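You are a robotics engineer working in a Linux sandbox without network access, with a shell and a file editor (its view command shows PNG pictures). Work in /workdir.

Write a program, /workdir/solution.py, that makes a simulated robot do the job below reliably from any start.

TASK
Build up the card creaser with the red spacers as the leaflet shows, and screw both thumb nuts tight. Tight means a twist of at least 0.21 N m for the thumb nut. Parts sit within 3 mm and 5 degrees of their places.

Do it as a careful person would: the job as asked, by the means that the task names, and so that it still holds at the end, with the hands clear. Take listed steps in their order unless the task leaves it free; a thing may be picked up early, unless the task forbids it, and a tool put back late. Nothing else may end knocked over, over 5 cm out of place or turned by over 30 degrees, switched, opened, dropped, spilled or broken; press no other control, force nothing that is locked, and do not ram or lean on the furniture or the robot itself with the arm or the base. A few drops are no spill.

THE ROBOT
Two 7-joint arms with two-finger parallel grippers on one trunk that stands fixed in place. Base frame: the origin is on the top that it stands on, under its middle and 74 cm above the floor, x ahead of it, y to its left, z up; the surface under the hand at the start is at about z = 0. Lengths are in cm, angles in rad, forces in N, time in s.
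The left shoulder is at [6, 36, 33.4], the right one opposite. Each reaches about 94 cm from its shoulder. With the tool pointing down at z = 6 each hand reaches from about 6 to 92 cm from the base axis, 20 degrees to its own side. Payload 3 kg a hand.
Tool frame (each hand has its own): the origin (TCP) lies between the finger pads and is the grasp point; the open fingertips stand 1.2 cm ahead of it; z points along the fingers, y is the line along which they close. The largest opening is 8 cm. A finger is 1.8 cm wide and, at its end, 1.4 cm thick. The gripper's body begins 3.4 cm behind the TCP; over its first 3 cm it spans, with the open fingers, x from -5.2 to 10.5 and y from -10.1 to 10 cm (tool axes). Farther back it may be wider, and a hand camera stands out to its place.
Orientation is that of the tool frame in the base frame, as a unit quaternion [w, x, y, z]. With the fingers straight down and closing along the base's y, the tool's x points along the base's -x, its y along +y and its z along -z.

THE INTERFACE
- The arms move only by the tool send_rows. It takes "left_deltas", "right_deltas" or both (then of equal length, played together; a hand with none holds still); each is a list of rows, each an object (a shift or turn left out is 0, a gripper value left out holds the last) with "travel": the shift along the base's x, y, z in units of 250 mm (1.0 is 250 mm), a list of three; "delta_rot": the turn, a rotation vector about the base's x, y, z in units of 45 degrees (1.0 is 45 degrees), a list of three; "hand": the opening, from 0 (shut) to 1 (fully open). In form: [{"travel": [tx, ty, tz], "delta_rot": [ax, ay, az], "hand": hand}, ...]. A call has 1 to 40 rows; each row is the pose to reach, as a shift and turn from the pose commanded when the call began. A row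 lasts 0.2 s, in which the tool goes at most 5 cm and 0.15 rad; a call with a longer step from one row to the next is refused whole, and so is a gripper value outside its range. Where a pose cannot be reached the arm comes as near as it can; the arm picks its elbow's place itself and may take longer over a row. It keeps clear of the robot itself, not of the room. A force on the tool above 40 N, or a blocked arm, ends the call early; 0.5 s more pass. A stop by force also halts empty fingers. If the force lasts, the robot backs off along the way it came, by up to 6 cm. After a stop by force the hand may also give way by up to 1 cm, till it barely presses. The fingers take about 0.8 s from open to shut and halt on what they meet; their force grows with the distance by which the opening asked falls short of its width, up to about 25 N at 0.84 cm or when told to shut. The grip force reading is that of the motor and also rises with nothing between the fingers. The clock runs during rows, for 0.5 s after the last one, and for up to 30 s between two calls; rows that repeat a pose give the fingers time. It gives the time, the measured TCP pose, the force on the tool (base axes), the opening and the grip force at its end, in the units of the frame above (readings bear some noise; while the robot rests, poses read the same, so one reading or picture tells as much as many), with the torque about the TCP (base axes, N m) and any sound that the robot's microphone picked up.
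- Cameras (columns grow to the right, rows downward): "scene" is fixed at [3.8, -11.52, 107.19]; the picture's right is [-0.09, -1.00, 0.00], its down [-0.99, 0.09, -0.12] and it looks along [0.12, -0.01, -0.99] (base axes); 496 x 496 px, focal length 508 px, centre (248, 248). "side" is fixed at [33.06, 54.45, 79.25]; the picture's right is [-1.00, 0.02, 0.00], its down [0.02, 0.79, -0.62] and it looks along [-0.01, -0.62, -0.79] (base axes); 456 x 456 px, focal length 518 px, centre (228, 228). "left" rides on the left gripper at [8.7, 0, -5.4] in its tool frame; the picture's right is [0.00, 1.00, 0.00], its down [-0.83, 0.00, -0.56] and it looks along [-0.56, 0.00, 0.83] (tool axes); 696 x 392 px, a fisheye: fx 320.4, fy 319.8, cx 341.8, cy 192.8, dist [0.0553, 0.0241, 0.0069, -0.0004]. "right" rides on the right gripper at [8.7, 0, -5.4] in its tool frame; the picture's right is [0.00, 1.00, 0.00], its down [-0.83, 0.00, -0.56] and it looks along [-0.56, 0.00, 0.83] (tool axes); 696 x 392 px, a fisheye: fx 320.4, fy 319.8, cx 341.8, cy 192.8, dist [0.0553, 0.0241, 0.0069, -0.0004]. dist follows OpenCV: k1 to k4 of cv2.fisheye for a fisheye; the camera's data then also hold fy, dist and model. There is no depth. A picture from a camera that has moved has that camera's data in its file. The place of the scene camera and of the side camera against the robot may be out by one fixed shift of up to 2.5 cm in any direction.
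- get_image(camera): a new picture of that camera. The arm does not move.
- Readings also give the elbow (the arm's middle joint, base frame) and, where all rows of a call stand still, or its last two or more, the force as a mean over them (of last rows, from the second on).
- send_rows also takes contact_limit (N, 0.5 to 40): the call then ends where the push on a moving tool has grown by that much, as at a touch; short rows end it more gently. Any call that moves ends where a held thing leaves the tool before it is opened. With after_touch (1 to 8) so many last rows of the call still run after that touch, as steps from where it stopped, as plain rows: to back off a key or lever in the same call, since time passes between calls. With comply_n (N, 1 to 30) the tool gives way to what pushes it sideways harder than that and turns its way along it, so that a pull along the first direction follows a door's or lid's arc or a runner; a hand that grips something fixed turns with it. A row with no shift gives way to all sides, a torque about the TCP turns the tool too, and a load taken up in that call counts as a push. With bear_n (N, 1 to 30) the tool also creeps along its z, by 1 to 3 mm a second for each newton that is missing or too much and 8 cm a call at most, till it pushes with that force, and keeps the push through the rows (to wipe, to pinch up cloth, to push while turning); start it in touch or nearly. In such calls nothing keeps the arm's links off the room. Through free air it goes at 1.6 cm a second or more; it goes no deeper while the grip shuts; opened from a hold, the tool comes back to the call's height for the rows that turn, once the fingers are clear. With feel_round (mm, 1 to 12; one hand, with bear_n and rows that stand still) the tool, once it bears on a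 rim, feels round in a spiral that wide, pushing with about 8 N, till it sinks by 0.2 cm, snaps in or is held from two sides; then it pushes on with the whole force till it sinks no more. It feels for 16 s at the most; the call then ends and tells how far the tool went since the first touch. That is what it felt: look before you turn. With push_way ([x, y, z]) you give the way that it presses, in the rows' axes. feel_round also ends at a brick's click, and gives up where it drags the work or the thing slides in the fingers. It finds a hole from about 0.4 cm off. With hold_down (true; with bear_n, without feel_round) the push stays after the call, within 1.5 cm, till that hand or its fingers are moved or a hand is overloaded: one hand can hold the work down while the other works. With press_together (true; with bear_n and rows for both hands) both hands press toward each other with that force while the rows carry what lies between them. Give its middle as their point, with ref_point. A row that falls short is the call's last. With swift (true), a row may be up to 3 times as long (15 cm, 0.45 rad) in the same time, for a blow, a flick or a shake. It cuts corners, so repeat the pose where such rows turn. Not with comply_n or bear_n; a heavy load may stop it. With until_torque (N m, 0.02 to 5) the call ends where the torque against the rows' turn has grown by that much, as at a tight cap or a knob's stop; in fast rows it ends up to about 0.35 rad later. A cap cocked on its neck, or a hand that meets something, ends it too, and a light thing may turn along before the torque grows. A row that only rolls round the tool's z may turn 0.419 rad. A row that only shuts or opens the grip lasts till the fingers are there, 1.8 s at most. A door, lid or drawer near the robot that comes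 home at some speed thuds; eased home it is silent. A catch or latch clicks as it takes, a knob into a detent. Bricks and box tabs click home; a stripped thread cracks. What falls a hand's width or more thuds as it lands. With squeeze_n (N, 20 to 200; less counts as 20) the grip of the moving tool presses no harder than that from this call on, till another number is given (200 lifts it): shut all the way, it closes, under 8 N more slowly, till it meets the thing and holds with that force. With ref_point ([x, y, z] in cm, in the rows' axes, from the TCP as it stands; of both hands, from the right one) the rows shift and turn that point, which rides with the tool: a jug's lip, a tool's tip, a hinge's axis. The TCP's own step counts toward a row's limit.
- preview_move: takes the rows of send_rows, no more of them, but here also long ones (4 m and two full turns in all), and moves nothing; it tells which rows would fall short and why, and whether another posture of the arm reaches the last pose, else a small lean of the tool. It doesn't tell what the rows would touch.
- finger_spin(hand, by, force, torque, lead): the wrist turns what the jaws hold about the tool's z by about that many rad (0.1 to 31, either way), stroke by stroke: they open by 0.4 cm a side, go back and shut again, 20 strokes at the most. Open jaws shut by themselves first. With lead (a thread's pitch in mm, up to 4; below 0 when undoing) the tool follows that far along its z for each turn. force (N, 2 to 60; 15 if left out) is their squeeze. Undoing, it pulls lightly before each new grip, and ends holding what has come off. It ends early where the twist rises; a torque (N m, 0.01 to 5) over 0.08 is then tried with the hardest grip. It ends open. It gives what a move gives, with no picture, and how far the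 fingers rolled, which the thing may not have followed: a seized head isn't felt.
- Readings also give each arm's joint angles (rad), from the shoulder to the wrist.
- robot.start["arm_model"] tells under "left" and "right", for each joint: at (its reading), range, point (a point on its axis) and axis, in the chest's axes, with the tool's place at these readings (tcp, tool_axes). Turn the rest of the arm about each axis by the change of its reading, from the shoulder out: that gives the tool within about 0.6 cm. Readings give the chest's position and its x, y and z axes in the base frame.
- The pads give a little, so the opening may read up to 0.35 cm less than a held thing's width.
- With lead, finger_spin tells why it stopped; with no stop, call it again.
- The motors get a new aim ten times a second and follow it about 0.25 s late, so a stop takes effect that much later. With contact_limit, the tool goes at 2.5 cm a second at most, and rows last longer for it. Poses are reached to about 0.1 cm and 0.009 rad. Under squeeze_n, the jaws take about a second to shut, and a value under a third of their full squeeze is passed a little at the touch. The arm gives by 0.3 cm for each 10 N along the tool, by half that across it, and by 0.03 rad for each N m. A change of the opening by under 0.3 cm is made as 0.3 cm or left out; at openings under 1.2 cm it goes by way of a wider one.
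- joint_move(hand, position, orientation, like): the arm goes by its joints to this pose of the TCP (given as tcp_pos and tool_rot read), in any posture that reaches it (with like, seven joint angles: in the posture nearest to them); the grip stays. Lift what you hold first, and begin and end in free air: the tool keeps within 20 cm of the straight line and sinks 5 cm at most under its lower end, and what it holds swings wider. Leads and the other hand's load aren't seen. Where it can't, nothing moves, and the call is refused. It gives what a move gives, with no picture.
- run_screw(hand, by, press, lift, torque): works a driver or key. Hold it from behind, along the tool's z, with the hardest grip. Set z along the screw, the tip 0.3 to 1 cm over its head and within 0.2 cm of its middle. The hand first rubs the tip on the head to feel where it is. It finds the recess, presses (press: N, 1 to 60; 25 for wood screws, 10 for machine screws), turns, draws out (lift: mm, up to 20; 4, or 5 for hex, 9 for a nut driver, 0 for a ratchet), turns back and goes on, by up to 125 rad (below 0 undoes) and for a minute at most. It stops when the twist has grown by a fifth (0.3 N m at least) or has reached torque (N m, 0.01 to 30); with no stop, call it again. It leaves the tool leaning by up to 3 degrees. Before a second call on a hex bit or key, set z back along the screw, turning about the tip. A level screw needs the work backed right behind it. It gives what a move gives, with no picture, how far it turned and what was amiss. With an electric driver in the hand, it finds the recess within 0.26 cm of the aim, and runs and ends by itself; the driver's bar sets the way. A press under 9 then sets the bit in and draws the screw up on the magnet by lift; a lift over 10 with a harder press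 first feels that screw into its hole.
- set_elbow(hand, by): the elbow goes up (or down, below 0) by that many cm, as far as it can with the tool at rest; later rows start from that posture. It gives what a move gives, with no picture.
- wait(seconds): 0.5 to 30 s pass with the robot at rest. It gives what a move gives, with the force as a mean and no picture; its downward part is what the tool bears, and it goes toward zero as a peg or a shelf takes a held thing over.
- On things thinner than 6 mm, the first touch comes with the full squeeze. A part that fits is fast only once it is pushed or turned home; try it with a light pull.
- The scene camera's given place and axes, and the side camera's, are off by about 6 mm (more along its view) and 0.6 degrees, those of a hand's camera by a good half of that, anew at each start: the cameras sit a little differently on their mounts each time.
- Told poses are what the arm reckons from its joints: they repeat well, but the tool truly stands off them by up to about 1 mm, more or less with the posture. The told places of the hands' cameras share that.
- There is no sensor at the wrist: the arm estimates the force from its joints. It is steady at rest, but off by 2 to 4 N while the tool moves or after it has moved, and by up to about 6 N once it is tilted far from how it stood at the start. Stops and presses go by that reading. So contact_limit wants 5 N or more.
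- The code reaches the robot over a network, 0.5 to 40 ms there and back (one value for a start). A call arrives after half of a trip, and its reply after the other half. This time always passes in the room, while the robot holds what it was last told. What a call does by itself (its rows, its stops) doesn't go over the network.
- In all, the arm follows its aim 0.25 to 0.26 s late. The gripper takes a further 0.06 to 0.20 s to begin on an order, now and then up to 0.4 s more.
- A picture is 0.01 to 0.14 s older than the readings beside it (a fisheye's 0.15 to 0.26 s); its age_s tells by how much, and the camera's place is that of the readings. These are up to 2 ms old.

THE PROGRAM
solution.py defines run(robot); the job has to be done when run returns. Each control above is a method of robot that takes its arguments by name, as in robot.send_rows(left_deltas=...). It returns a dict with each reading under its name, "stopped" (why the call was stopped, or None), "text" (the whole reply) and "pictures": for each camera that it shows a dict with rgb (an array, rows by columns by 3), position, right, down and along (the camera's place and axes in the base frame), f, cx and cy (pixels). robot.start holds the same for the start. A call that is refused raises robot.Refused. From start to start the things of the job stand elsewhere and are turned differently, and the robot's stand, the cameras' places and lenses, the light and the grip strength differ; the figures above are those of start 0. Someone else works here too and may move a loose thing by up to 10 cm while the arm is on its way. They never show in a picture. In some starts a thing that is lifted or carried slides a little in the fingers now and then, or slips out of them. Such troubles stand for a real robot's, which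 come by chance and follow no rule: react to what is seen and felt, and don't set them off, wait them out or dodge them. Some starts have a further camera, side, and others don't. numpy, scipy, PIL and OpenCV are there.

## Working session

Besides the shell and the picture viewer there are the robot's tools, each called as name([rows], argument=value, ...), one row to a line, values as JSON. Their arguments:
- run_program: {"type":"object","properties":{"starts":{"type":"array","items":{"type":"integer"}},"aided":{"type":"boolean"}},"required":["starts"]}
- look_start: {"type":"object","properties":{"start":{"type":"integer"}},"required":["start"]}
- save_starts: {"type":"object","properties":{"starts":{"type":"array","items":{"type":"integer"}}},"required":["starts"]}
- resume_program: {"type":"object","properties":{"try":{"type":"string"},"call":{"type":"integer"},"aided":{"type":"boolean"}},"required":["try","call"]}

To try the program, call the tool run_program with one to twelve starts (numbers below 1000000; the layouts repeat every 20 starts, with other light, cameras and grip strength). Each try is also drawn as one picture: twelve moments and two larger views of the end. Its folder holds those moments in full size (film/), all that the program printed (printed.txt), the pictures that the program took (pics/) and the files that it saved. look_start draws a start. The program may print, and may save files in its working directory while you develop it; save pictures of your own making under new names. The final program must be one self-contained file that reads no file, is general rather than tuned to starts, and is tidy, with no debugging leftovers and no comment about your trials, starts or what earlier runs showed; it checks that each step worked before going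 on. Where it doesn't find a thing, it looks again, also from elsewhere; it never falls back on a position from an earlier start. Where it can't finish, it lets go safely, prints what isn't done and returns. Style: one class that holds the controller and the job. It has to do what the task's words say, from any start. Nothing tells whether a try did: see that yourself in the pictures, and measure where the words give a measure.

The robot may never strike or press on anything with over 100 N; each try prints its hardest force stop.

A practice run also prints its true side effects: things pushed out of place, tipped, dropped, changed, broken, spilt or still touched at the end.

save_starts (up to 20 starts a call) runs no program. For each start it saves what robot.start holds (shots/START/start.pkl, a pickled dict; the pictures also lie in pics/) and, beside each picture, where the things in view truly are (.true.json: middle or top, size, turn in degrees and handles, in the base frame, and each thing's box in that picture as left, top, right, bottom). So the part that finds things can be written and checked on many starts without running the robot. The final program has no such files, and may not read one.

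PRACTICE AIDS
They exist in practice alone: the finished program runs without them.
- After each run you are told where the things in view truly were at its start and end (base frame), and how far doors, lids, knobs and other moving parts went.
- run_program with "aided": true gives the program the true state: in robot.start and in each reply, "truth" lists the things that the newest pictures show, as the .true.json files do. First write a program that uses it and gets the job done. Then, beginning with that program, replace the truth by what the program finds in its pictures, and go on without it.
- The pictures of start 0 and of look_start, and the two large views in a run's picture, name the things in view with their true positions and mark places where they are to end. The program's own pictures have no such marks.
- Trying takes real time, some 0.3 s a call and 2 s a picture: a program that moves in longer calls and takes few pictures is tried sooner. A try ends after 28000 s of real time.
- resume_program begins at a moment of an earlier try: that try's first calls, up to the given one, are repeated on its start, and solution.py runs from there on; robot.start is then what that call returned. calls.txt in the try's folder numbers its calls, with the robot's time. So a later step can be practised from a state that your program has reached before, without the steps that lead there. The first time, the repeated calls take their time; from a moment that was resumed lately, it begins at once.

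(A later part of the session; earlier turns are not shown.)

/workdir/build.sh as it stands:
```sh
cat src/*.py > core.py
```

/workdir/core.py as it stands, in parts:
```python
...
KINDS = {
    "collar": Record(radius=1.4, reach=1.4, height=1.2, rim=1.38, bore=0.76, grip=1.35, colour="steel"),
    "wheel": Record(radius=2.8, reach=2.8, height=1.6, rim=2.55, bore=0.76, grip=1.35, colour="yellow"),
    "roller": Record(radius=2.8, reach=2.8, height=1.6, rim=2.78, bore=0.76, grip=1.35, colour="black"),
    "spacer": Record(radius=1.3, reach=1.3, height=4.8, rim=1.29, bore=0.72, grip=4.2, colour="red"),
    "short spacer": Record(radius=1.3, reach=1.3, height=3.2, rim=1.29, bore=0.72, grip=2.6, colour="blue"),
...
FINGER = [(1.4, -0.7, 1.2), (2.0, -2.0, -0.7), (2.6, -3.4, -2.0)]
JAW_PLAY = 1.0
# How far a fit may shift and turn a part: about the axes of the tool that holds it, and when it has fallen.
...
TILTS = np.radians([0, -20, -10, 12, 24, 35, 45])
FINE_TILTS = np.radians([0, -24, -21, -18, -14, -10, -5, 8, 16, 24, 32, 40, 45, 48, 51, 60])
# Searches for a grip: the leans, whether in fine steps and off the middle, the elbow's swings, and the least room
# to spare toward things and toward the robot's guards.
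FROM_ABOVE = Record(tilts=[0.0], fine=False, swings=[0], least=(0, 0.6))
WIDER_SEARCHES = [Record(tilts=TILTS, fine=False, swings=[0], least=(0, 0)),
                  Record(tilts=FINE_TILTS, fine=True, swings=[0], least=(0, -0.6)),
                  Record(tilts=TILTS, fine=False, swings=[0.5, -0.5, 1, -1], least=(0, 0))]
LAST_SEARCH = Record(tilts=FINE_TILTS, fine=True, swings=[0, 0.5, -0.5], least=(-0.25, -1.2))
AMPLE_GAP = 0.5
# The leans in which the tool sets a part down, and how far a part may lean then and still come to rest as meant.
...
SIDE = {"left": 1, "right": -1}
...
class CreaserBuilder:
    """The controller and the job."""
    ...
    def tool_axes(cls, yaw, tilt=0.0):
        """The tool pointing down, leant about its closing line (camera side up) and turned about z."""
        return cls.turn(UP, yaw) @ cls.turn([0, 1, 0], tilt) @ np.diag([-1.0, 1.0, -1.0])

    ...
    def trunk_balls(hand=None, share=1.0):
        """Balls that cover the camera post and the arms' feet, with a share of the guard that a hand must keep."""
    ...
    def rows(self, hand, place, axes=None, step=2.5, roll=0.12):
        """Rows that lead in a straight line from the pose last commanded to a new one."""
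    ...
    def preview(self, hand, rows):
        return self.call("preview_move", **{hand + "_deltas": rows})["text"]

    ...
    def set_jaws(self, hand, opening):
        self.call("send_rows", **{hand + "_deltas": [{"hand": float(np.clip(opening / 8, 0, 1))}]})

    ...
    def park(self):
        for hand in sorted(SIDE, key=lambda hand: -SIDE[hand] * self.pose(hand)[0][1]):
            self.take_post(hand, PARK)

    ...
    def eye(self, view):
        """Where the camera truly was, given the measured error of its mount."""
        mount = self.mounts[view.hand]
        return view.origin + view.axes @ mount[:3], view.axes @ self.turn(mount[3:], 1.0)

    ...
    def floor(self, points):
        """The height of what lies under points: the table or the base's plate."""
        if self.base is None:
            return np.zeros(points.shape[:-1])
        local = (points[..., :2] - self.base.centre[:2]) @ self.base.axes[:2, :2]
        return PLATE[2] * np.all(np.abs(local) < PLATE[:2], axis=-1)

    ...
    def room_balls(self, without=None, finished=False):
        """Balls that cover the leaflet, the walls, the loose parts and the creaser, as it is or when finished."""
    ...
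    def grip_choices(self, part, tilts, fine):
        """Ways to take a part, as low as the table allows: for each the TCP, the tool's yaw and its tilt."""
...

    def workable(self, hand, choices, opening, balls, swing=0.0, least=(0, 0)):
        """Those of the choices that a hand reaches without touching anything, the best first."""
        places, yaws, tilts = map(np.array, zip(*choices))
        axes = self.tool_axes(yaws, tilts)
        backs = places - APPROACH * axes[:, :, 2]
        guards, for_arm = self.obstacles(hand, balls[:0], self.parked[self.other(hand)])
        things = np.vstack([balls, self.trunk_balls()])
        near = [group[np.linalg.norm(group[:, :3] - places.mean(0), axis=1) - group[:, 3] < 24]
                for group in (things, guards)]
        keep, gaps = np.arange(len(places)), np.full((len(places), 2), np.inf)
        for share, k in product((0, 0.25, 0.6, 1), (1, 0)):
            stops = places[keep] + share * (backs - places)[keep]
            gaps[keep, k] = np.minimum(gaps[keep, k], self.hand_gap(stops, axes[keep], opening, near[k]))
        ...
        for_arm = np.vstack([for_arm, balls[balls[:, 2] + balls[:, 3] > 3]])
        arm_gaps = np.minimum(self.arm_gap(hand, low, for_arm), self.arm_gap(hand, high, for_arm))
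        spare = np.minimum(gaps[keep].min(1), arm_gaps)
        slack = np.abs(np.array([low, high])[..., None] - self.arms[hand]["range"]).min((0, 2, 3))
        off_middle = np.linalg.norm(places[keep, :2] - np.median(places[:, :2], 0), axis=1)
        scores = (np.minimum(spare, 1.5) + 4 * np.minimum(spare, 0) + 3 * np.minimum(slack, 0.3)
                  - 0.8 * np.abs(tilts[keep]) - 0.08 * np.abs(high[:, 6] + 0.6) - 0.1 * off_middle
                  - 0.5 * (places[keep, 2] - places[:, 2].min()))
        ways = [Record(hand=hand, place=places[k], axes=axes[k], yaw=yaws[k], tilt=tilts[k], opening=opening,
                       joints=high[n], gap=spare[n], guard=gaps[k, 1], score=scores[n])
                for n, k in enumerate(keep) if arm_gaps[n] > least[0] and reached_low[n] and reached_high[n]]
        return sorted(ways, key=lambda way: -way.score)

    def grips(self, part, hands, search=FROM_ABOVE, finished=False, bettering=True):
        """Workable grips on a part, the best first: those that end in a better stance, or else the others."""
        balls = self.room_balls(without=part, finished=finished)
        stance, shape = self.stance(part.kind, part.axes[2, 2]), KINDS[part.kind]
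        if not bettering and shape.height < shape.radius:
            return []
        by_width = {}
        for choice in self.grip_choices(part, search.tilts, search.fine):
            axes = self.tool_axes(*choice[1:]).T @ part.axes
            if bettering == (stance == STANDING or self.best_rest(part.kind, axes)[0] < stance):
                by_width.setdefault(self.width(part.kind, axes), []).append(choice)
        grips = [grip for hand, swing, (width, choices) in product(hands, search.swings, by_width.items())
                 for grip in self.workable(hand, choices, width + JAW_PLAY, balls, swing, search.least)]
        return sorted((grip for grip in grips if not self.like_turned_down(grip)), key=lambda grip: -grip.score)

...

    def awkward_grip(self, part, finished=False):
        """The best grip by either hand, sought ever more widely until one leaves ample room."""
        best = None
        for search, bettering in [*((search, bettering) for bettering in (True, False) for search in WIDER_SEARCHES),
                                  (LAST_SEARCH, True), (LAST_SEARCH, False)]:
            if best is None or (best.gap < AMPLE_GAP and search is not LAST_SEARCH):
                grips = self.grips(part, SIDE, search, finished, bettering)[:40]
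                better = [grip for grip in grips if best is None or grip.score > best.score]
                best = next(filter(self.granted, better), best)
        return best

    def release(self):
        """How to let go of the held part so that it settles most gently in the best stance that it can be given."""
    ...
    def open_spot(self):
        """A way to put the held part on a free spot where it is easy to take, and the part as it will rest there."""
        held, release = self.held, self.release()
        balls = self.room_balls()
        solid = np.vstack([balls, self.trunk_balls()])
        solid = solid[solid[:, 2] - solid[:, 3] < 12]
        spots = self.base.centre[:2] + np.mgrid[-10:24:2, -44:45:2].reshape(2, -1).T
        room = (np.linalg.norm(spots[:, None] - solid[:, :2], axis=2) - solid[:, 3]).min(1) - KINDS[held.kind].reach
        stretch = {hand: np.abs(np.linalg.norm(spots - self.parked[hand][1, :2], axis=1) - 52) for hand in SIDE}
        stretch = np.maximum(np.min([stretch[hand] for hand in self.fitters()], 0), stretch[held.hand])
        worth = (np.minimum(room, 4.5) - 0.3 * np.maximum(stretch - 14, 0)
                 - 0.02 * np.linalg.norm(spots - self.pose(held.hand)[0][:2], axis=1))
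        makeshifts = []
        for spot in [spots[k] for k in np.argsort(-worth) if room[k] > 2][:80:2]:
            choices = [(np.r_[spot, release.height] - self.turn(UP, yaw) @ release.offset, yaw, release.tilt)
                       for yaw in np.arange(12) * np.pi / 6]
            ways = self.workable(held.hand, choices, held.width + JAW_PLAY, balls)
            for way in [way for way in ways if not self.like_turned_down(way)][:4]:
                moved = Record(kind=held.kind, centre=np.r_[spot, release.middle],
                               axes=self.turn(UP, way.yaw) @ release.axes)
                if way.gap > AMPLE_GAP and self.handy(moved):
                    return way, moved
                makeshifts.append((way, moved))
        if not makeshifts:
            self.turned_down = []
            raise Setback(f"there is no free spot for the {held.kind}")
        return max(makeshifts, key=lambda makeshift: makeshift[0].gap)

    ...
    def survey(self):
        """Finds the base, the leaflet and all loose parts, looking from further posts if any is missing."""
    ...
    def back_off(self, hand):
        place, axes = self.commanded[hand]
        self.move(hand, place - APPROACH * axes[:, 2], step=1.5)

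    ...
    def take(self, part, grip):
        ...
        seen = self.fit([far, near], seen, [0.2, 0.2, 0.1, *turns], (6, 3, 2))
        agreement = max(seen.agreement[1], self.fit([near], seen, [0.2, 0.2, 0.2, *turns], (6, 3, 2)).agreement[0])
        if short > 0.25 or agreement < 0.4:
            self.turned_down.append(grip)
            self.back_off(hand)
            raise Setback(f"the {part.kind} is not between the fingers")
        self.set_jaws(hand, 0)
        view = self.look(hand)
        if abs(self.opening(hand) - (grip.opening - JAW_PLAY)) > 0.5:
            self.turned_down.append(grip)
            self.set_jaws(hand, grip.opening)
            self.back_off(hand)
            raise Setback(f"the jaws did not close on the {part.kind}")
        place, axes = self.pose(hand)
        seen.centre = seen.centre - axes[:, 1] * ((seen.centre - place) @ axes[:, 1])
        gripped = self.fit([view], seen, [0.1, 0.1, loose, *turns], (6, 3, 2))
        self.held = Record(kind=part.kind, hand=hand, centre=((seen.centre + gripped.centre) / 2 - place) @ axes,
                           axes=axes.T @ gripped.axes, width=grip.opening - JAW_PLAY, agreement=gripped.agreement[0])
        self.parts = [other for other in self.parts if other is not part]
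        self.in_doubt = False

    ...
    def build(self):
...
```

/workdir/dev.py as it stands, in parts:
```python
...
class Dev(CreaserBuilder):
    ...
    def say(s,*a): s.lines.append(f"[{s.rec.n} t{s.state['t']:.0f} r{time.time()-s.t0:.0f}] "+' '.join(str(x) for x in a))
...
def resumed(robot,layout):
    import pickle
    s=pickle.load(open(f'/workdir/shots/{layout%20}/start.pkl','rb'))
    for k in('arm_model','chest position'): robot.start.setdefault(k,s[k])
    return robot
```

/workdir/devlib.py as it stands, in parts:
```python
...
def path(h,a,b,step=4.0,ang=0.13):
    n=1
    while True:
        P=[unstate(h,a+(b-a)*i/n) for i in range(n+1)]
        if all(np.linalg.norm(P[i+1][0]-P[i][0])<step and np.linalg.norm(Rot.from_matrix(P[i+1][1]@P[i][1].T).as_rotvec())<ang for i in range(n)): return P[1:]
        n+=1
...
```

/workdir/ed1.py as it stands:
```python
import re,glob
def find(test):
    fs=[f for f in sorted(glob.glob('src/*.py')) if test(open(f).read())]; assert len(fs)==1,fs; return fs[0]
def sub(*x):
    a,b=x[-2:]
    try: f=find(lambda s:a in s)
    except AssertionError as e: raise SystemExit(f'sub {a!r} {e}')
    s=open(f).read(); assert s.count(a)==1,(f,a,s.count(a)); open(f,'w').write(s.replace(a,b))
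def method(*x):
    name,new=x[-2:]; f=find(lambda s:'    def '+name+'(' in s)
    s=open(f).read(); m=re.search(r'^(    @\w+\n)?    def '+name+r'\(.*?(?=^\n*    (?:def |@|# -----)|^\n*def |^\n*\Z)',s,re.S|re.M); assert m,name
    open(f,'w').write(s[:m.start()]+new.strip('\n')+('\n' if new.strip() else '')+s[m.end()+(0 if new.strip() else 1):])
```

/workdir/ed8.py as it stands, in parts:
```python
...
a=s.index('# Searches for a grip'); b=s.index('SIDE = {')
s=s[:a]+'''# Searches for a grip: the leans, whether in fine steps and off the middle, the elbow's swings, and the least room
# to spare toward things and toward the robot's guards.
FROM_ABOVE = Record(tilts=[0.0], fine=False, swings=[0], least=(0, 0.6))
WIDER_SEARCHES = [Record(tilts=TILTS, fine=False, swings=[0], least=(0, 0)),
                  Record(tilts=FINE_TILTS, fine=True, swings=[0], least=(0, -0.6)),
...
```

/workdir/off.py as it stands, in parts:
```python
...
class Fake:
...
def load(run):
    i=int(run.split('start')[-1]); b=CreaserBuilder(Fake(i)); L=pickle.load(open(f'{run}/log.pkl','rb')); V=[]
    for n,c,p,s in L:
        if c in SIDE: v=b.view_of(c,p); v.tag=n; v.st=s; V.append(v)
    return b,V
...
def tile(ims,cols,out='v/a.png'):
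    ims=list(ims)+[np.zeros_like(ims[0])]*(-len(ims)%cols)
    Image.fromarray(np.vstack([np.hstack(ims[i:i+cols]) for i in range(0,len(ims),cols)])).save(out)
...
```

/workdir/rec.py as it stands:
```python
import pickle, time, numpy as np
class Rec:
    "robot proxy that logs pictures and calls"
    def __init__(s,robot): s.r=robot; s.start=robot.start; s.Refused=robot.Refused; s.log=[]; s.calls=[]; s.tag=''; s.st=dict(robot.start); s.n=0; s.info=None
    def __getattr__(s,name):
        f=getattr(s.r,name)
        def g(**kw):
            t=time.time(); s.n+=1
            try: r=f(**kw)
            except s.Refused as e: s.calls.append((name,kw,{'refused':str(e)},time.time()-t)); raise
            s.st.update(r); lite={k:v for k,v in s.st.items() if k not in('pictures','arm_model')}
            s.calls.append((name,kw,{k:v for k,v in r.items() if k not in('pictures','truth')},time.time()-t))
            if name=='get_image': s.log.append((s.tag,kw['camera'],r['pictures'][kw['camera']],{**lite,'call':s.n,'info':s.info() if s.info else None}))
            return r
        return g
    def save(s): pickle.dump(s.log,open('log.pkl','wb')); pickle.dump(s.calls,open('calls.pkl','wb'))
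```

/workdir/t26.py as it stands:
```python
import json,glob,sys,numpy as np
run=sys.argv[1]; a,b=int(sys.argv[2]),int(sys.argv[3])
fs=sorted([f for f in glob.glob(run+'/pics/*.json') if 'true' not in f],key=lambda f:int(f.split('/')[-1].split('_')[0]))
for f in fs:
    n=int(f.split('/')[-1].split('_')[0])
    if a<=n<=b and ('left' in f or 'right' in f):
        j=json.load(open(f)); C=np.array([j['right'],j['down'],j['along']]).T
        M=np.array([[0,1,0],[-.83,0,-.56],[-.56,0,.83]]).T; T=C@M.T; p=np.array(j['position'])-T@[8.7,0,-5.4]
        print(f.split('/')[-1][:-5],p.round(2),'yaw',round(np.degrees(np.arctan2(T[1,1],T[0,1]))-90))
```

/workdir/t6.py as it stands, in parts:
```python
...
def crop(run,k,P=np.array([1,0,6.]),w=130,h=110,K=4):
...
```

```bash
cd /workdir; ls runs/036_start154/film; python - <<'E'
from PIL import Image
import glob,numpy as np
fs=sorted(glob.glob('runs/036_start154/film/*.png'))
ims=[np.array(Image.open(f).convert('RGB').crop((190,190,450,370)).resize((520,360),Image.BICUBIC)) for f in fs[:9]]
Image.fromarray(np.vstack([np.hstack(ims[i:i+3]) for i in(0,3,6)])).save('v/a.png')
E
python t26.py runs/036_start154 50 480 | tr '\n' ';' | cut -c1-7000
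```

```text
00_0s.png
01_50s.png
02_97s.png
03_159s.png
04_253s.png
05_406s.png
06_565s.png
07_878s.png
08_1143s.png
09_1423s.png
10_1686s.png
11_2016s.png
052_left [ 23.38 -12.96  18.99] yaw 0;060_right [23.37 -6.96 19.13] yaw 0;064_right [ 29.3  -12.95  19.16] yaw 90;067_right [ 29.24 -13.01  19.12] yaw -180;082_left [ 12.45 -19.99   8.36] yaw -105;087_left [ 12.16 -21.17   1.46] yaw -105;090_left [ 12.16 -21.17   1.45] yaw -105;094_left [ 12.51 -20.02   8.37] yaw -105;104_left [ 36.47 -18.4    8.33] yaw -150;109_left [ 35.47 -19.     8.27] yaw -75;113_left [ 35.49 -18.97   1.33] yaw -75;117_left [ 35.5  -18.97   1.33] yaw -75;124_left [ 23.47 -10.2   16.92] yaw -90;132_left [ 23.47 -10.16  18.55] yaw -90;136_left [ 23.41 -10.09  18.52] yaw -180;145_right [ 35.81 -39.02   7.97] yaw -45;149_right [ 33.69 -37.06   1.67] yaw -45;153_right [ 33.71 -37.08   1.67] yaw -45;156_right [ 35.7  -39.09   7.98] yaw -45;167_right [ 38.93 -15.59   8.  ] yaw -210;175_left [ 41.49 -16.97   8.28] yaw -15;180_left [ 41.47 -16.95   1.33] yaw -15;183_left [ 41.47 -16.95   1.33] yaw -15;188_left [ 23.48 -15.86  16.97] yaw -90;196_left [ 23.49 -15.87  18.53] yaw -90;199_left [ 23.43 -15.79  18.57] yaw -180;205_left [24.26  4.48  8.31] yaw -90;209_left [24.35  4.49  1.29] yaw -90;212_left [24.37  4.51  1.28] yaw -90;219_left [ 23.45 -10.1   17.01] yaw -90;227_left [ 23.52 -10.08  18.57] yaw -90;230_left [ 23.44 -10.01  18.57] yaw -180;234_left [36.   -6.59  8.34] yaw -105;239_left [36.16 -6.68  1.37] yaw -105;242_left [36.15 -6.67  1.38] yaw -105;248_left [ 23.5  -15.83  17.09] yaw -90;256_left [ 23.49 -15.85  18.56] yaw -90;259_left [ 23.42 -15.78  18.53] yaw -180;266_left [ 35.83 -29.7   11.16] yaw -105;270_left [ 35.91 -29.74   4.2 ] yaw -105;273_left [ 35.91 -29.74   4.2 ] yaw -105;279_left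 [ 23.51 -10.22  19.79] yaw -90;287_left [ 23.5  -10.04  18.55] yaw -90;290_left [ 23.46 -10.    18.6 ] yaw -180;294_left [42.94 11.44 11.17] yaw -75;298_left [43.06 11.43  4.18] yaw -75;302_left [43.06 11.43  4.17] yaw -75;307_left [ 23.47 -15.77  19.83] yaw -90;315_left [ 23.53 -15.8   18.51] yaw -90;318_left [ 23.46 -15.72  18.52] yaw -180;325_right [31.29 26.79  8.41] yaw -255;330_right [31.12 27.99  1.58] yaw -255;333_right [31.12 28.    1.57] yaw -255;336_right [31.32 26.93  8.45] yaw -255;343_right [39.38 15.86  8.44] yaw 90;352_left [39.46 17.03  8.32] yaw -60;356_left [39.51 17.03  1.35] yaw -60;359_left [39.51 17.03  1.34] yaw -60;364_left [ 23.45 -10.06  17.04] yaw -90;372_left [ 23.46 -10.06  18.57] yaw -90;375_left [ 23.4  -10.04  18.53] yaw -180;381_left [ 27.   -32.08   7.32] yaw 45;385_left [ 24.19 -34.87   1.56] yaw 45;389_left [ 24.19 -34.87   1.56] yaw 45;392_left [ 27.01 -32.01   7.35] yaw 45;399_left [ 39.01 -20.93   7.32] yaw 30;403_left [ 35.45 -22.89   8.33] yaw -90;407_left [ 35.53 -22.95   1.33] yaw -90;411_left [ 35.52 -22.95   1.33] yaw -90;417_left [ 23.47 -15.78  17.01] yaw -90;424_left [ 23.53 -15.84  18.55] yaw -90;427_left [ 23.44 -15.77  18.58] yaw -180;435_left [  7.   -14.09   7.95] yaw 30;439_left [  4.59 -15.44   1.52] yaw 30;442_left [  4.59 -15.44   1.52] yaw 30;445_left [  7.08 -14.05   7.96] yaw 30;457_left [22.96  4.49  7.93] yaw -210;463_left [25.37  2.91  8.3 ] yaw -90;467_left [25.37  2.94  1.28] yaw -90;470_left [25.37  2.94  1.28] yaw -90;475_left [ 23.49 -10.19  16.9 ] yaw -90;
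```

View /workdir/v/a.png

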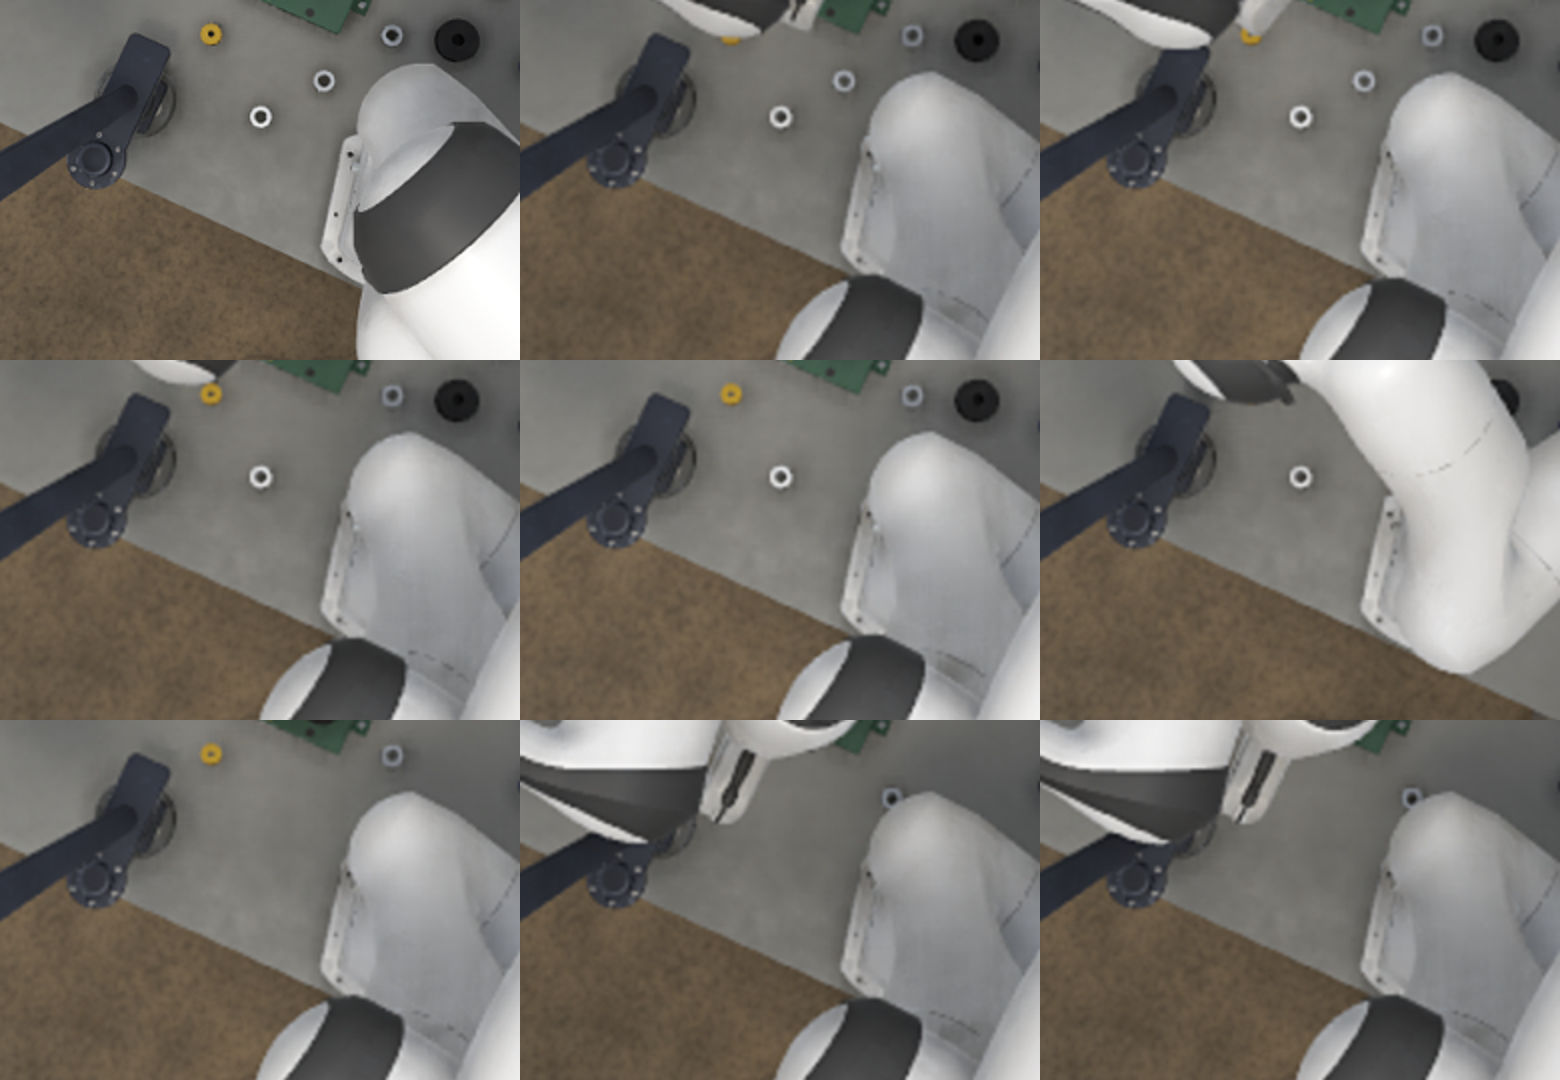

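```bash
cd /workdir; python t26.py runs/036_start154 480 700 | tr '\n' ';' | cut -c1-2500; echo; sed -n 474,530p runs/036_start154/calls.txt | awk '{printf "%s %s %s; ",$1,$2,$4}'
```

```text
483_left [ 23.46 -10.15  18.54] yaw -90;486_left [ 23.46 -10.01  18.57] yaw -180;493_right [ 25.5  -29.45   6.6 ] yaw -30;497_right [ 21.22 -26.91   1.61] yaw -30;503_right [ 36.01 -24.02  33.98] yaw 0;507_right [25.9  -6.04 34.04] yaw -180;510_right [19.92  8.06 34.02] yaw -270;515_left [36.07 24.07 33.93] yaw 0;518_left [25.9   6.08 33.95] yaw -180;521_left [19.97 -7.95 33.93] yaw -90;552_right [ 36.02 -23.9   33.99] yaw 0;555_right [25.9  -5.91 34.02] yaw -180;558_right [19.98  8.16 34.02] yaw 90;563_left [36.06 24.04 33.89] yaw 0;566_left [25.96  6.1  33.97] yaw -180;569_left [19.99 -7.98 33.94] yaw -90;573_left [13.   -8.98 33.96] yaw -90;576_left [42.06  2.08 35.89] yaw 0;580_left [39.91 40.08 33.94] yaw -180;586_right [12.96  8.98 33.98] yaw -270;589_right [41.95 -1.98 35.94] yaw 0;593_right [ 39.86 -39.97  34.02] yaw -180;623_right [ 36.01 -23.99  33.96] yaw 0;626_right [25.89 -6.   33.97] yaw -180;629_right [19.97  8.11 33.97] yaw -270;634_left [36.03 24.02 33.95] yaw 0;637_left [25.93  6.06 33.95] yaw -180;640_left [19.99 -7.96 33.99] yaw -90;644_left [13.   -8.98 33.95] yaw -90;647_left [42.    1.95 35.9 ] yaw 0;651_left [39.86 40.   33.96] yaw -180;657_right [12.92  9.11 34.  ] yaw 90;660_right [41.99 -2.   35.98] yaw 0;664_right [ 39.84 -39.96  33.99] yaw -180;669_left [36.04 24.02 33.91] yaw 0;672_left [25.92  6.12 33.92] yaw -180;675_left [20.   -7.95 33.94] yaw -90;680_right [ 35.98 -24.02  33.98] yaw 0;683_right [25.85 -5.98 33.99] yaw -180;686_right [19.92  8.08 34.01] yaw 90;690_right [12.92  9.13 33.98] yaw 90;693_right [42.01 -1.98 35.93] yaw 0;697_right [ 39.87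 -39.91  33.98] yaw -180;

474 653.1 wait; 475 653.1 get_image; 476 683.1 preview_move; 477 683.1 preview_move; 478 683.2 preview_move; 479 683.2 preview_move; 480 683.2 preview_move; 481 683.2 preview_move; 482 683.3 preview_move; 483 684.4 preview_move; 484 684.4 preview_move; 485 684.4 preview_move; 486 684.5 preview_move; 487 684.5 preview_move; 488 684.5 preview_move; 489 684.5 preview_move; 490 684.5 preview_move; 491 684.6 preview_move; 492 685.7 preview_move; 493 685.7 preview_move; 494 685.7 preview_move; 495 685.7 preview_move; 496 685.8 preview_move; 497 685.8 preview_move; 498 685.8 preview_move; 499 685.8 preview_move; 500 685.9 preview_move; 501 688.0 joint_move; 502 689.9 joint_move; 503 691.7 joint_move; 504 692.8 wait; 505 692.8 get_image; 506 696.6 joint_move; 507 697.7 wait; 508 697.7 get_image; 509 700.8 joint_move; 510 701.8 wait; 511 701.9 get_image; 512 703.9 joint_move; 513 705.8 joint_move; 514 707.5 joint_move; 515 708.5 wait; 516 708.5 get_image; 517 712.4 joint_move; 518 713.4 wait; 519 713.4 get_image; 520 716.5 joint_move; 521 717.6 wait; 522 717.6 get_image; 523 747.2 joint_move; 524 748.2 wait; 525 748.2 get_image; 526 750.4 joint_move; 527 751.4 wait; 528 751.4 get_image; 529 754.8 joint_move; 530 758.1 joint_move; 
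```

```bash
cd /workdir; python - <<'E'
from off import *
ims=[np.array(Image.open(f'runs/036_start154/pics/{n}.png').convert('RGB')) for n in('493_right','497_right','510_right','521_left')]
tile(ims,2)
E
```

```text
(no output)
```

View /workdir/v/a.png

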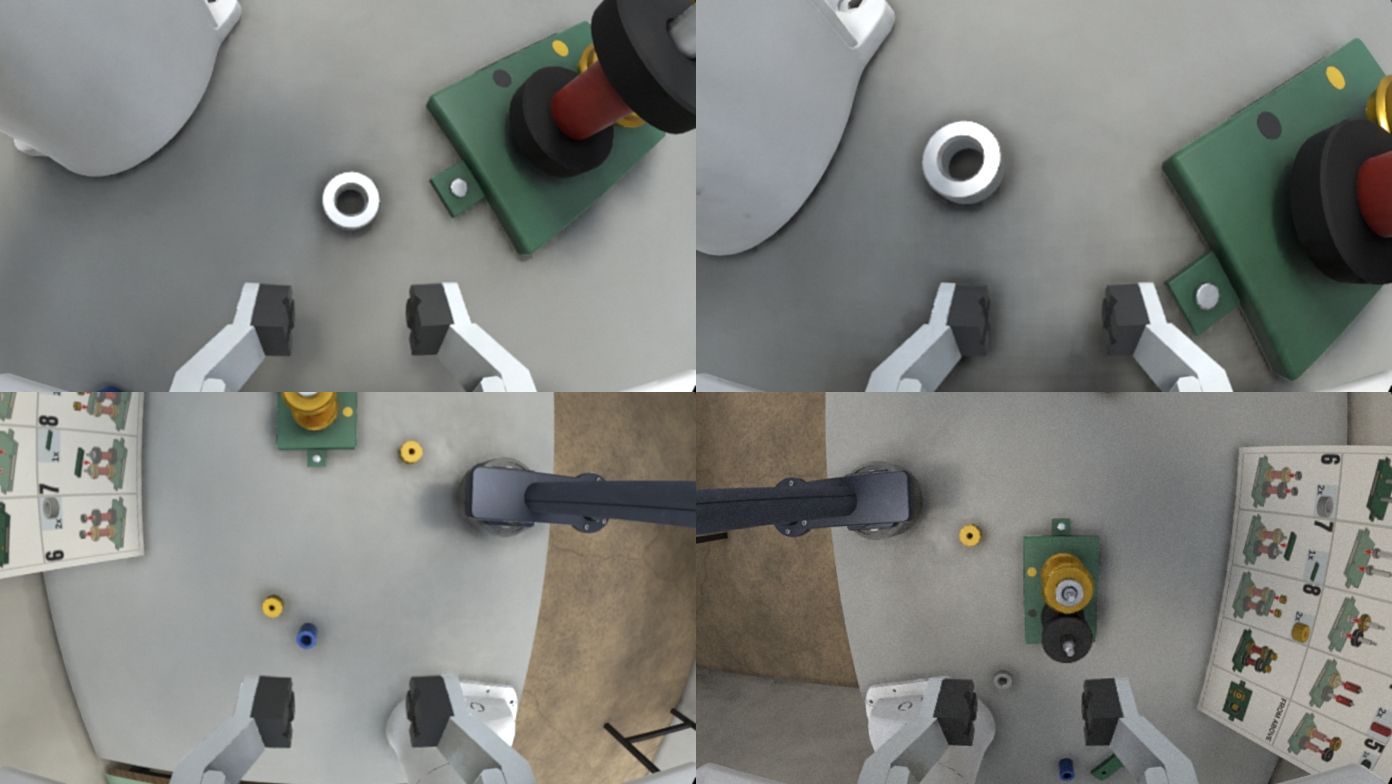

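```bash
cd /workdir; export OMP_NUM_THREADS=1; cat > t50.py <<'E'
from off import *
import core,sys
S=pickle.load(open('snaps.pkl','rb'))
def setup(l):
    b=CreaserBuilder(Fake(l)); vars(b).update(S[l]); b.granted=lambda g:True; b.parts=[p for p in b.parts if p.kind=='short spacer']; return b
def free(b,p):
    balls=np.vstack([b.room_balls(),b.trunk_balls()]); balls=balls[balls[:,2]-balls[:,3]<2]
    return (np.linalg.norm(balls[:,:2]-p.centre[:2],axis=1)-balls[:,3]).min()-KINDS[p.kind].radius>.5 and b.floor(p.centre[:2])==0
def rate(b,p,fin,searches):
    for ch,s in searches:
        G=b.grips(p,SIDE,s,fin)
        if G:
            g=max(g.guard for g in G)
            if g>0.0: return ch
    return '?' if G else '#'
if __name__=='__main__':
    l,kind,fin=int(sys.argv[1]),sys.argv[2],int(sys.argv[3]); b=setup(l); t=time.time()
    searches=list(zip('.,o+*',[FROM_ABOVE]+WIDER_SEARCHES+[LAST_SEARCH]))+list(zip('X',getattr(core,'EXTRA',[])))
    print(l,kind,fin,b.base.centre)
    for x in np.arange(32,-1,-2):
        print('%3d '%x+''.join(rate(b,p,fin,searches) if free(b,p) else ' ' for y in np.arange(50,-51,-2) for p in[Record(kind=kind,centre=np.array([x,y,KINDS[kind].height/2]),axes=np.eye(3))]),flush=True)
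    print(time.time()-t)
E
(timeout 560 python t50.py 14 collar 1 > o1.txt 2>&1 &  timeout 560 python t50.py 14 collar 0 > o2.txt 2>&1; wait); cat o1.txt o2.txt
```

```text
14 collar 1 [ 23.48 -13.03   0.7 ]
 32 ,,,,,,,,,.................................,,,,,,,,,
 30 ,,,,,,,,,,,.................        ....,,,,,,,,,,,
 28 ,,,,,,,,,,,,,..  ..........          ..,,,,,,,,  ,,
 26 ,,,,,,,,,,,,,.    ........            ,,,,,,,,    ,
 24 ,,,,,,,,,,,,,,    ........            ,,,,,,,,    ,
 22 ,,,,,,,,,,,,,,.  .........            ,,,,,,,,#  ,,
 20 ,,,,,,,,,,,,,,.............          ,,,,,,,,o??o,,
 18 ,,,,,ooooo,,,,,............          ,+o,ooooooo,,,
 16 ,,,o??###??o,,,,............,o,,,,o?oo*o??####?o,,,
 14 ,,o?#     #?o,,,,..,,,,.....,,,,..,o,o?##     #?o,,
 12 ,,?#       #?,,,,.,,,,,,,,,,,,,,,.,,,o##       #?,,
 10 ,o?         ?o,,,,,,,,,,ooo,,,,,,,,,,o#         ?o,
  8 ,o#         #o,,,,,,,,,o###o,,,,,,,,,*#         #o,
  6 ,?           ?,,,,,,,,,#   #,,,,,,,,,?           ?,
  4 ,?           ?,,,,,,,,o     o,,,,,,,,?           ?,
  2 ,?           #o,,,,,,,       ,,,+,,,o#           ?,
  0 ,?           #*,,,o,,,       ,,,?o,,*#           ?,
201.83303141593933
14 collar 0 [ 23.48 -13.03   0.7 ]
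 32 ,,,,,,,,,.................................,,,,,,,,,
 30 ,,,,,,,,,,,.................        ....,,,,,,,,,,,
 28 ,,,,,,,,,,,,,..  ..........          ..,,,,,,,,  ,,
 26 ,,,,,,,,,,,,,.    ........            ,,,,,,,,    ,
 24 ,,,,,,,,,,,,,,    ........            ,,,,,,,,    ,
 22 ,,,,,,,,,,,,,,.  .........            ,,,,,,,,#  ,,
 20 ,,,,,,,,,,,,,,.............          ,,,,,,,,o??o,,
 18 ,,,,,ooooo,,,,,............          ,o,,ooooooo,,,
 16 ,,,o??###??o,,,,...................o,,oo??####?o,,,
 14 ,,o?#     #?o,,,,..,,,,.....,,,,..,,,o?##     #?o,,
 12 ,,?#       #?,,,,.,,,,,,,,,,,,,,,.,,,o?#       #?,,
 10 ,o?         ?o,,,,,,,,,,ooo,,,,,,,,,,o#         ?o,
  8 ,o#         #o,,,,,,,,,o###o,,,,,,,,,*#         #o,
  6 ,?           ?,,,,,,,,,#   #,,,,,,,,,?           ?,
  4 ,?           ?,,,,,,,,o     o,,,,,,,,?           ?,
  2 ,?           #o,,,,,,,       ,,,,,,,o#           ?,
  0 ,?           #*,,,o,,,       ,,,?o,,*#           ?,
126.10622239112854
```

```bash
cd /workdir; export OMP_NUM_THREADS=1; cat > t51.py <<'E'
from t50 import *
b=setup(14)
def best(p,fin,aside,shifts,tilts=FINE_TILTS):
    balls=b.room_balls(without=p,finished=fin); out=[]
    ch=b.grip_choices(p,tilts,True)
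    ch=[(pl+a*np.array([-np.sin(y),np.cos(y),0]),y,t) for pl,y,t in ch for a in aside]
    for h in SIDE:
        for sw in(0,.5,-.5):
            out+=b.workable(h,ch,min(8,2.8+1+2*abs(aside[0])),balls,sw,(0,-2))
    return [(h[0],int(np.degrees(g.yaw)),int(np.degrees(g.tilt)),round(float(g.gap),1),round(float(g.guard),1)) for h in SIDE for g in sorted([g for g in out if g.hand==h],key=lambda g:-g.guard)[:1]]
for xy in[(15,-26.7),(14,-26),(16,-28),(12,-26),(16,-32),(18,-36),(16,30),(12,26),(8,24),(10,0),(8,2)]:
    p=Record(kind='collar',centre=np.array([*xy,.6]),axes=np.eye(3))
    print(xy,'%.1f'%min(np.hypot(xy[0]-6,abs(xy[1])-36),np.hypot(*xy)),best(p,True,[0],0),'|',best(p,True,[2.1,-2.1],0),flush=True)
E
timeout 570 python t51.py; grep -h "" /dev/null; python - <<'E'
import pickle,glob
n=0
for run in sorted(glob.glob('/workdir/runs/03[45]_start*')):
    for c in pickle.load(open(run+'/calls.pkl','rb')):
        if c[0]=='preview_move' and 'every row' not in c[2].get('text',''):
            n+=1
            if n%12==1: print(run[-12:],c[2].get('text','')[:400].replace('\n',' | '))
print(n)
E
```

```text
(15, -26.7) 12.9 [('l', 254, -14, -1.1, -1.1)] | [('l', 217, -14, -0.8, -0.8)]
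(14, -26) 12.8 [('l', 262, -21, -0.7, -0.7)] | [('l', 262, -14, -0.6, -0.6)]
(16, -28) 12.8 [('l', 344, 48, -1.3, -1.3), ('r', 344, 48, 0.1, 0.3)] | [('l', 202, -14, -0.5, -0.5), ('r', 0, 48, -0.8, -0.8)]
(12, -26) 11.7 [('l', 254, -21, -1.6, -1.6), ('r', 105, 48, -1.5, -1.5)] | [('l', 262, -21, -1.0, -1.0)]
(16, -32) 10.8 [('r', 14, 51, -1.0, -1.0)] | [('r', 0, 48, -0.8, -0.8)]
(18, -36) 12.0 [('r', 352, 51, 0.1, 0.1)] | [('l', 29, 51, -1.3, -1.3), ('r', 337, 51, 0.7, 0.7)]
(16, 30) 11.7 [('l', 330, 51, -0.1, -0.1), ('r', 127, -21, -1.7, -1.7)] | [('l', 307, 51, 0.4, 0.4), ('r', 127, -21, -0.9, -0.9)]
(12, 26) 11.7 [('l', 299, 51, -0.1, -0.1), ('r', 119, -21, -1.3, -1.3)] | [('l', 277, 48, 0.3, 0.3), ('r', 142, -21, -0.9, -0.9)]
(8, 24) 12.2 [('l', 277, 51, 0.4, 0.4), ('r', 97, -21, -0.8, -0.8)] | [('l', 307, 48, 1.0, 1.0), ('r', 119, -21, -0.4, -0.4)]
(10, 0) 10.0 [('l', 180, -21, 0.2, 0.2), ('r', 180, -21, 0.2, 0.2)] | [('l', 59, 51, 1.5, 1.5), ('r', 59, 51, 1.5, 1.5)]
(8, 2) 8.2 [] | [('l', 330, 32, 0.3, 0.3), ('r', 330, 32, 0.3, 0.3)]
/034_start80 left hand would fall short: row 1 (row 1: joint 2, 4 at its end (1 is at the shoulder); short by 35.4 cm and 0.297 rad; another posture of the arm reaches the last pose)
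/034_start80 right hand would fall short: row 1 (row 1: joint 2, 4 at its end (1 is at the shoulder); short by 25.7 cm and 0.681 rad; no clear posture reaches the last pose from here; it does with the tool turned by [-0.209, -0.07, 0.14] rad about the base axes)
/034_start82 left hand would fall short: row 1 (row 1: the arm would meet the robot's body; short by 4.4 cm and 0.07 rad; no clear posture reaches the last pose from here; it does with the tool turned by [-0.035, 0.227, 0.14] rad about the base axes)
/034_start82 left hand would fall short: row 1 (row 1: the arm would meet the robot's body; short by 4.4 cm and 0.07 rad; no clear posture reaches the last pose from here; it does with the tool turned by [-0.035, 0.227, 0.14] rad about the base axes)
/034_start87 left hand would fall short: row 1 (row 1: the arm would meet the robot's body; short by 29.6 cm and 1.065 rad; another posture of the arm reaches the last pose)
/034_start93 left hand would fall short: row 1 (row 1: the arm would meet the robot's body; short by 38.4 cm and 1.658 rad; another posture of the arm reaches the last pose)
/034_start99 right hand would fall short: row 1 (row 1: the arm would meet the robot's body; short by 7.4 cm and 0.035 rad; another posture of the arm reaches the last pose)
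035_start113 left hand would fall short: row 1 (row 1: the arm would meet the robot's body; short by 38.7 cm and 1.676 rad; another posture of the arm reaches the last pose)
/035_start86 right hand would fall short: row 1 (row 1: the arm would meet the robot's body; short by 18.8 cm and 0.698 rad; another posture of the arm reaches the last pose)
/035_start93 right hand would fall short: row 1 (row 1: the arm would meet the robot's body; short by 3.9 cm and 0.052 rad; no clear posture reaches the last pose from here; it does with the tool turned by [-0.192, 0.017, 0.192] rad about the base axes)
112
```

```bash
cd /workdir; export OMP_NUM_THREADS=1; cp core.py final1.py; cat > ed23.py <<'E'
from ed1 import *
sub('''# Searches for a grip: the leans, whether in fine steps and off the middle, the elbow's swings, and the least room
# to spare toward things and toward the robot's guards.
FROM_ABOVE = Record(tilts=[0.0], fine=False, swings=[0], least=(0, 0.6))
WIDER_SEARCHES = [Record(tilts=TILTS, fine=False, swings=[0], least=(0, 0)),
                  Record(tilts=FINE_TILTS, fine=True, swings=[0], least=(0, -0.6)),
                  Record(tilts=TILTS, fine=False, swings=[0.5, -0.5, 1, -1], least=(0, 0))]
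LAST_SEARCH = Record(tilts=FINE_TILTS, fine=True, swings=[0, 0.5, -0.5], least=(-0.25, -1.2))
''','''# Searches for a grip: the leans, whether in fine steps and off the middle, the elbow's swings, how far to one side
# of the open jaws the part may be, and the least room to spare toward things and toward the robot's guards.
FROM_ABOVE = Record(tilts=[0.0], fine=False, swings=[0], asides=[0], least=(0, 0.6))
WIDER_SEARCHES = [Record(tilts=TILTS, fine=False, swings=[0], asides=[0], least=(0, 0)),
                  Record(tilts=FINE_TILTS, fine=True, swings=[0], asides=[0], least=(0, -0.6)),
                  Record(tilts=TILTS, fine=False, swings=[0.5, -0.5, 1, -1], asides=[0], least=(0, 0))]
LAST_SEARCHES = [Record(tilts=FINE_TILTS, fine=True, swings=[0, 0.5, -0.5], asides=[0], least=(-0.25, -1.2)),
                 Record(tilts=FINE_TILTS, fine=True, swings=[0], asides=[1, -1, 0.5, -0.5], least=(-0.25, -1.2))]
''')
sub("JAW_PLAY = 1.0","JAW_PLAY, WIDEST = 1.0, 8.0")
sub("np.clip(opening / 8, 0, 1)","np.clip(opening / WIDEST, 0, 1)")
sub('''    def workable(self, hand, choices, opening, balls, swing=0.0, least=(0, 0)):
        """Those of the choices that a hand reaches without touching anything, the best first."""
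        places, yaws, tilts = map(np.array, zip(*choices))
        axes = self.tool_axes(yaws, tilts)
''','''    def workable(self, hand, choices, width, balls, swing=0.0, aside=0.0, least=(0, 0)):
        """Those of the choices that a hand reaches without touching anything, the best first.

        With aside the jaws open wider and stand off to one side, so that they draw the part along as they close.
        """
        places, yaws, tilts = map(np.array, zip(*choices))
        axes = self.tool_axes(yaws, tilts)
        shift = aside * (WIDEST - JAW_PLAY - width) / 2
        places, opening = places + shift * axes[:, :, 1], width + JAW_PLAY + 2 * abs(shift)
''')
sub('''        ways = [Record(hand=hand, place=places[k], axes=axes[k], yaw=yaws[k], tilt=tilts[k], opening=opening,
                       joints=high[n], gap=spare[n], guard=gaps[k, 1], score=scores[n])''','''        ways = [Record(hand=hand, place=places[k], axes=axes[k], yaw=yaws[k], tilt=tilts[k], width=width,
                       opening=opening, joints=high[n], gap=spare[n], guard=gaps[k, 1], score=scores[n])''')
sub('''        grips = [grip for hand, swing, (width, choices) in product(hands, search.swings, by_width.items())
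                 for grip in self.workable(hand, choices, width + JAW_PLAY, balls, swing, search.least)]''','''        grips = [grip for hand, swing, aside, width in product(hands, search.swings, search.asides, by_width)
                 for grip in self.workable(hand, by_width[width], width, balls, swing, aside, search.least)]''')
method('awkward_grip','''
    def awkward_grip(self, part, finished=False):
        """The best grip by either hand, sought ever more widely until one leaves ample room."""
        best = None
        for searches in (WIDER_SEARCHES, LAST_SEARCHES):
            for bettering, search in product((True, False), searches):
                if best is None or (best.gap < AMPLE_GAP and searches is WIDER_SEARCHES):
                    grips = self.grips(part, SIDE, search, finished, bettering)[:60]
                    better = [grip for grip in grips if best is None or grip.score > best.score]
                    best = next(filter(self.granted, better), best)
        return best
''')
sub("self.workable(held.hand, choices, held.width + JAW_PLAY, balls)","self.workable(held.hand, choices, held.width, balls)")
sub("abs(self.opening(hand) - (grip.opening - JAW_PLAY)) > 0.5","abs(self.opening(hand) - grip.width) > 0.5")
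sub("width=grip.opening - JAW_PLAY, agreement","width=grip.width, agreement")
E
python ed23.py && sh build.sh && grep -n "LAST_SEARCH\b\|grip.opening" core.py
cat > exp11.py <<'E'
import sys; sys.path.insert(0,'/workdir')
import dev
from core import *
def job(b):
    b.back_off('right')
    b.park(); b.survey()
    for s in b.seats[:9]: s.filled=True
    b.parts=[]; b.survey(); b.park()
    p=[p for p in b.parts if p.kind=='collar'][0]; print(p.centre)
    for s in(Record(tilts=FINE_TILTS,fine=True,swings=[0],asides=[0],least=(-.25,-2.2)),Record(tilts=FINE_TILTS,fine=True,swings=[0],asides=[1,-1,.5,-.5],least=(-.25,-2.2))):
        G=b.grips(p,SIDE,s); G=sorted(G,key=lambda g:-g.guard); print(len(G)); seen=set(); n=0
        for g in G:
            key=(g.hand,round(np.degrees(g.yaw)),round(np.degrees(g.tilt)),round(float((g.place-p.centre)@g.axes[:,1]),1))
            if key in seen: continue
            seen.add(key); n+=1
            if n>150: break
            t=b.preview(g.hand,b.rows(g.hand,g.place,g.axes,step=400,roll=4)); ok='every row is in reach' in t or 'another posture' in t
            b.say('PV',key,'%.2f %.2f'%(g.gap,g.guard),g.place,'OK' if ok else '--',t[-150:])
    b.in_doubt=False; b.build()
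def main(robot): dev.main(dev.resumed(robot,14),job=job)
E
printf 'import sys\nsys.path.insert(0,"/workdir")\nimport exp11\ndef run(robot): exp11.main(robot)\n' > solution.py; sed -n 440,475p runs/036_start154/calls.txt | awk '{printf "%s %s %s; ",$1,$2,$4}'
```

```text
1183:        self.set_jaws(hand, grip.opening)
1207:            self.set_jaws(hand, grip.opening)
440 604.9 wait; 441 604.9 get_image; 442 606.2 send_rows; 443 608.1 joint_move; 444 610.1 joint_move; 445 612.3 joint_move; 446 613.8 joint_move; 447 614.8 wait; 448 614.8 get_image; 449 614.9 preview_move; 450 619.1 send_rows; 451 620.1 wait; 452 620.1 get_image; 453 621.7 send_rows; 454 623.3 joint_move; 455 624.9 joint_move; 456 626.5 joint_move; 457 627.5 wait; 458 627.5 get_image; 459 631.4 joint_move; 460 632.4 wait; 461 632.4 get_image; 462 635.6 joint_move; 463 636.6 wait; 464 636.6 get_image; 465 639.4 joint_move; 466 641.3 joint_move; 467 643.0 joint_move; 468 644.0 wait; 469 644.0 get_image; 470 647.9 joint_move; 471 648.9 wait; 472 648.9 get_image; 473 652.0 joint_move; 474 653.1 wait; 475 653.1 get_image; 
```

```bash
cd /workdir; sed -i "/b.back_off('right')/d" exp11.py; cat exp11.py | head -8
```

```text
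import sys; sys.path.insert(0,'/workdir')
import dev
from core import *
def job(b):
    b.park(); b.survey()
    for s in b.seats[:9]: s.filled=True
    b.parts=[]; b.survey(); b.park()
    p=[p for p in b.parts if p.kind=='collar'][0]; print(p.centre)
```

resume_program(try="036_start154", call=453)

```text
start 154: the program ran to its end; ended at 692 s after 45 calls; force stops 0; side effects: none; picture: runs/037_start154/film.png
truly, at the start (base frame, cm): steel collar middle [21.3, -26.9, 0.6], turned 158.0 degrees; creasing wheel middle [24.3, 4.5, 0.8], turned -173.0 degrees; long spacer middle [43.0, 11.3, 2.4], turned 13.0 degrees; creasing wheel middle [31.2, 27.9, 0.8], turned -84.0 degrees; steel collar middle [33.8, -37.0, 0.6], turned 173.0 degrees; steel collar middle [12.2, -21.1, 0.6], turned 70.0 degrees; rubber roller middle [24.2, -34.9, 0.8], turned 44.0 degrees; long spacer middle [35.9, -29.6, 2.4], turned -125.0 degrees; rubber roller middle [36.2, -6.6, 0.8], turned 119.0 degrees; steel collar middle [4.6, -15.5, 0.6], turned -50.0 degrees; shaft bridge middle [33.8, -45.0, 0.5], turned -133.0 degrees; thumb nut middle [29.6, 15.0, 0.9], turned 92.0 degrees; thumb nut middle [11.7, -5.2, 0.9], turned -159.0 degrees; creaser leaflet middle [57.8, -13.7, 13.3], turned -92.0 degrees; short spacer middle [25.0, -45.0, 1.6], turned -90.0 degrees
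truly, at the end (base frame, cm): steel collar middle [15.0, -26.7, 0.6], turned 155.0 degrees; creasing wheel middle [23.5, -10.2, 3.4], turned -173.0 degrees; long spacer middle [23.5, -15.9, 6.6], turned -1.0 degrees; creasing wheel middle [23.5, -10.1, 9.8], turned -130.0 degrees; steel collar middle [23.5, -15.9, 2.0], turned -70.0 degrees; steel collar middle [23.5, -10.2, 2.0], turned 29.0 degrees; rubber roller middle [23.5, -15.9, 9.8], turned 29.0 degrees; long spacer middle [23.5, -10.2, 6.6], turned -109.0 degrees; rubber roller middle [23.5, -15.8, 3.4], turned 136.0 degrees; steel collar middle [23.5, -10.1, 11.2], turned 73.0 degrees; shaft bridge middle [33.8, -45.0, 0.5], turned -133.0 degrees; thumb nut middle [29.6, 15.0, 0.9], turned 92.0 degrees; thumb nut middle [11.7, -5.2, 0.9], turned -159.0 degrees; short spacer middle [25.0, -45.0, 1.6], turned -90.0 degrees; creaser leaflet middle [57.8, -13.7, 13.3], turned -92.0 degrees
Traceback (most recent call last):
  File "/workdir/dev.py", line 44, in main
    try: job(b) if job else b.build()
         ~~~^^^
  File "/workdir/exp11.py", line 5, in job
    b.park(); b.survey()
              ~~~~~~~~^^
  File "/workdir/dev.py", line 32, in survey
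    super().survey(); s.say('SURVEY',s.base.centre,{k[0][0]+str(k[1]):(v*10).round(1).tolist() for k,v in s.aims.items()},'missing',s.missing(),' '.join(f"{p.kind[:3]}{'' if s.upright(p) else '~'}{p.centre[0]:.1f},{p.centre[1]:.1f}/{p.merit:.2f}" for p in s.parts))
    ~~~~~~~~~~~~~~^^
  File "/workdir/core.py", line 1144, in survey
    raise Setback("the base or the leaflet is not to be seen")
core.Setback: the base or the leaflet is not to be seen

real 49 s
```

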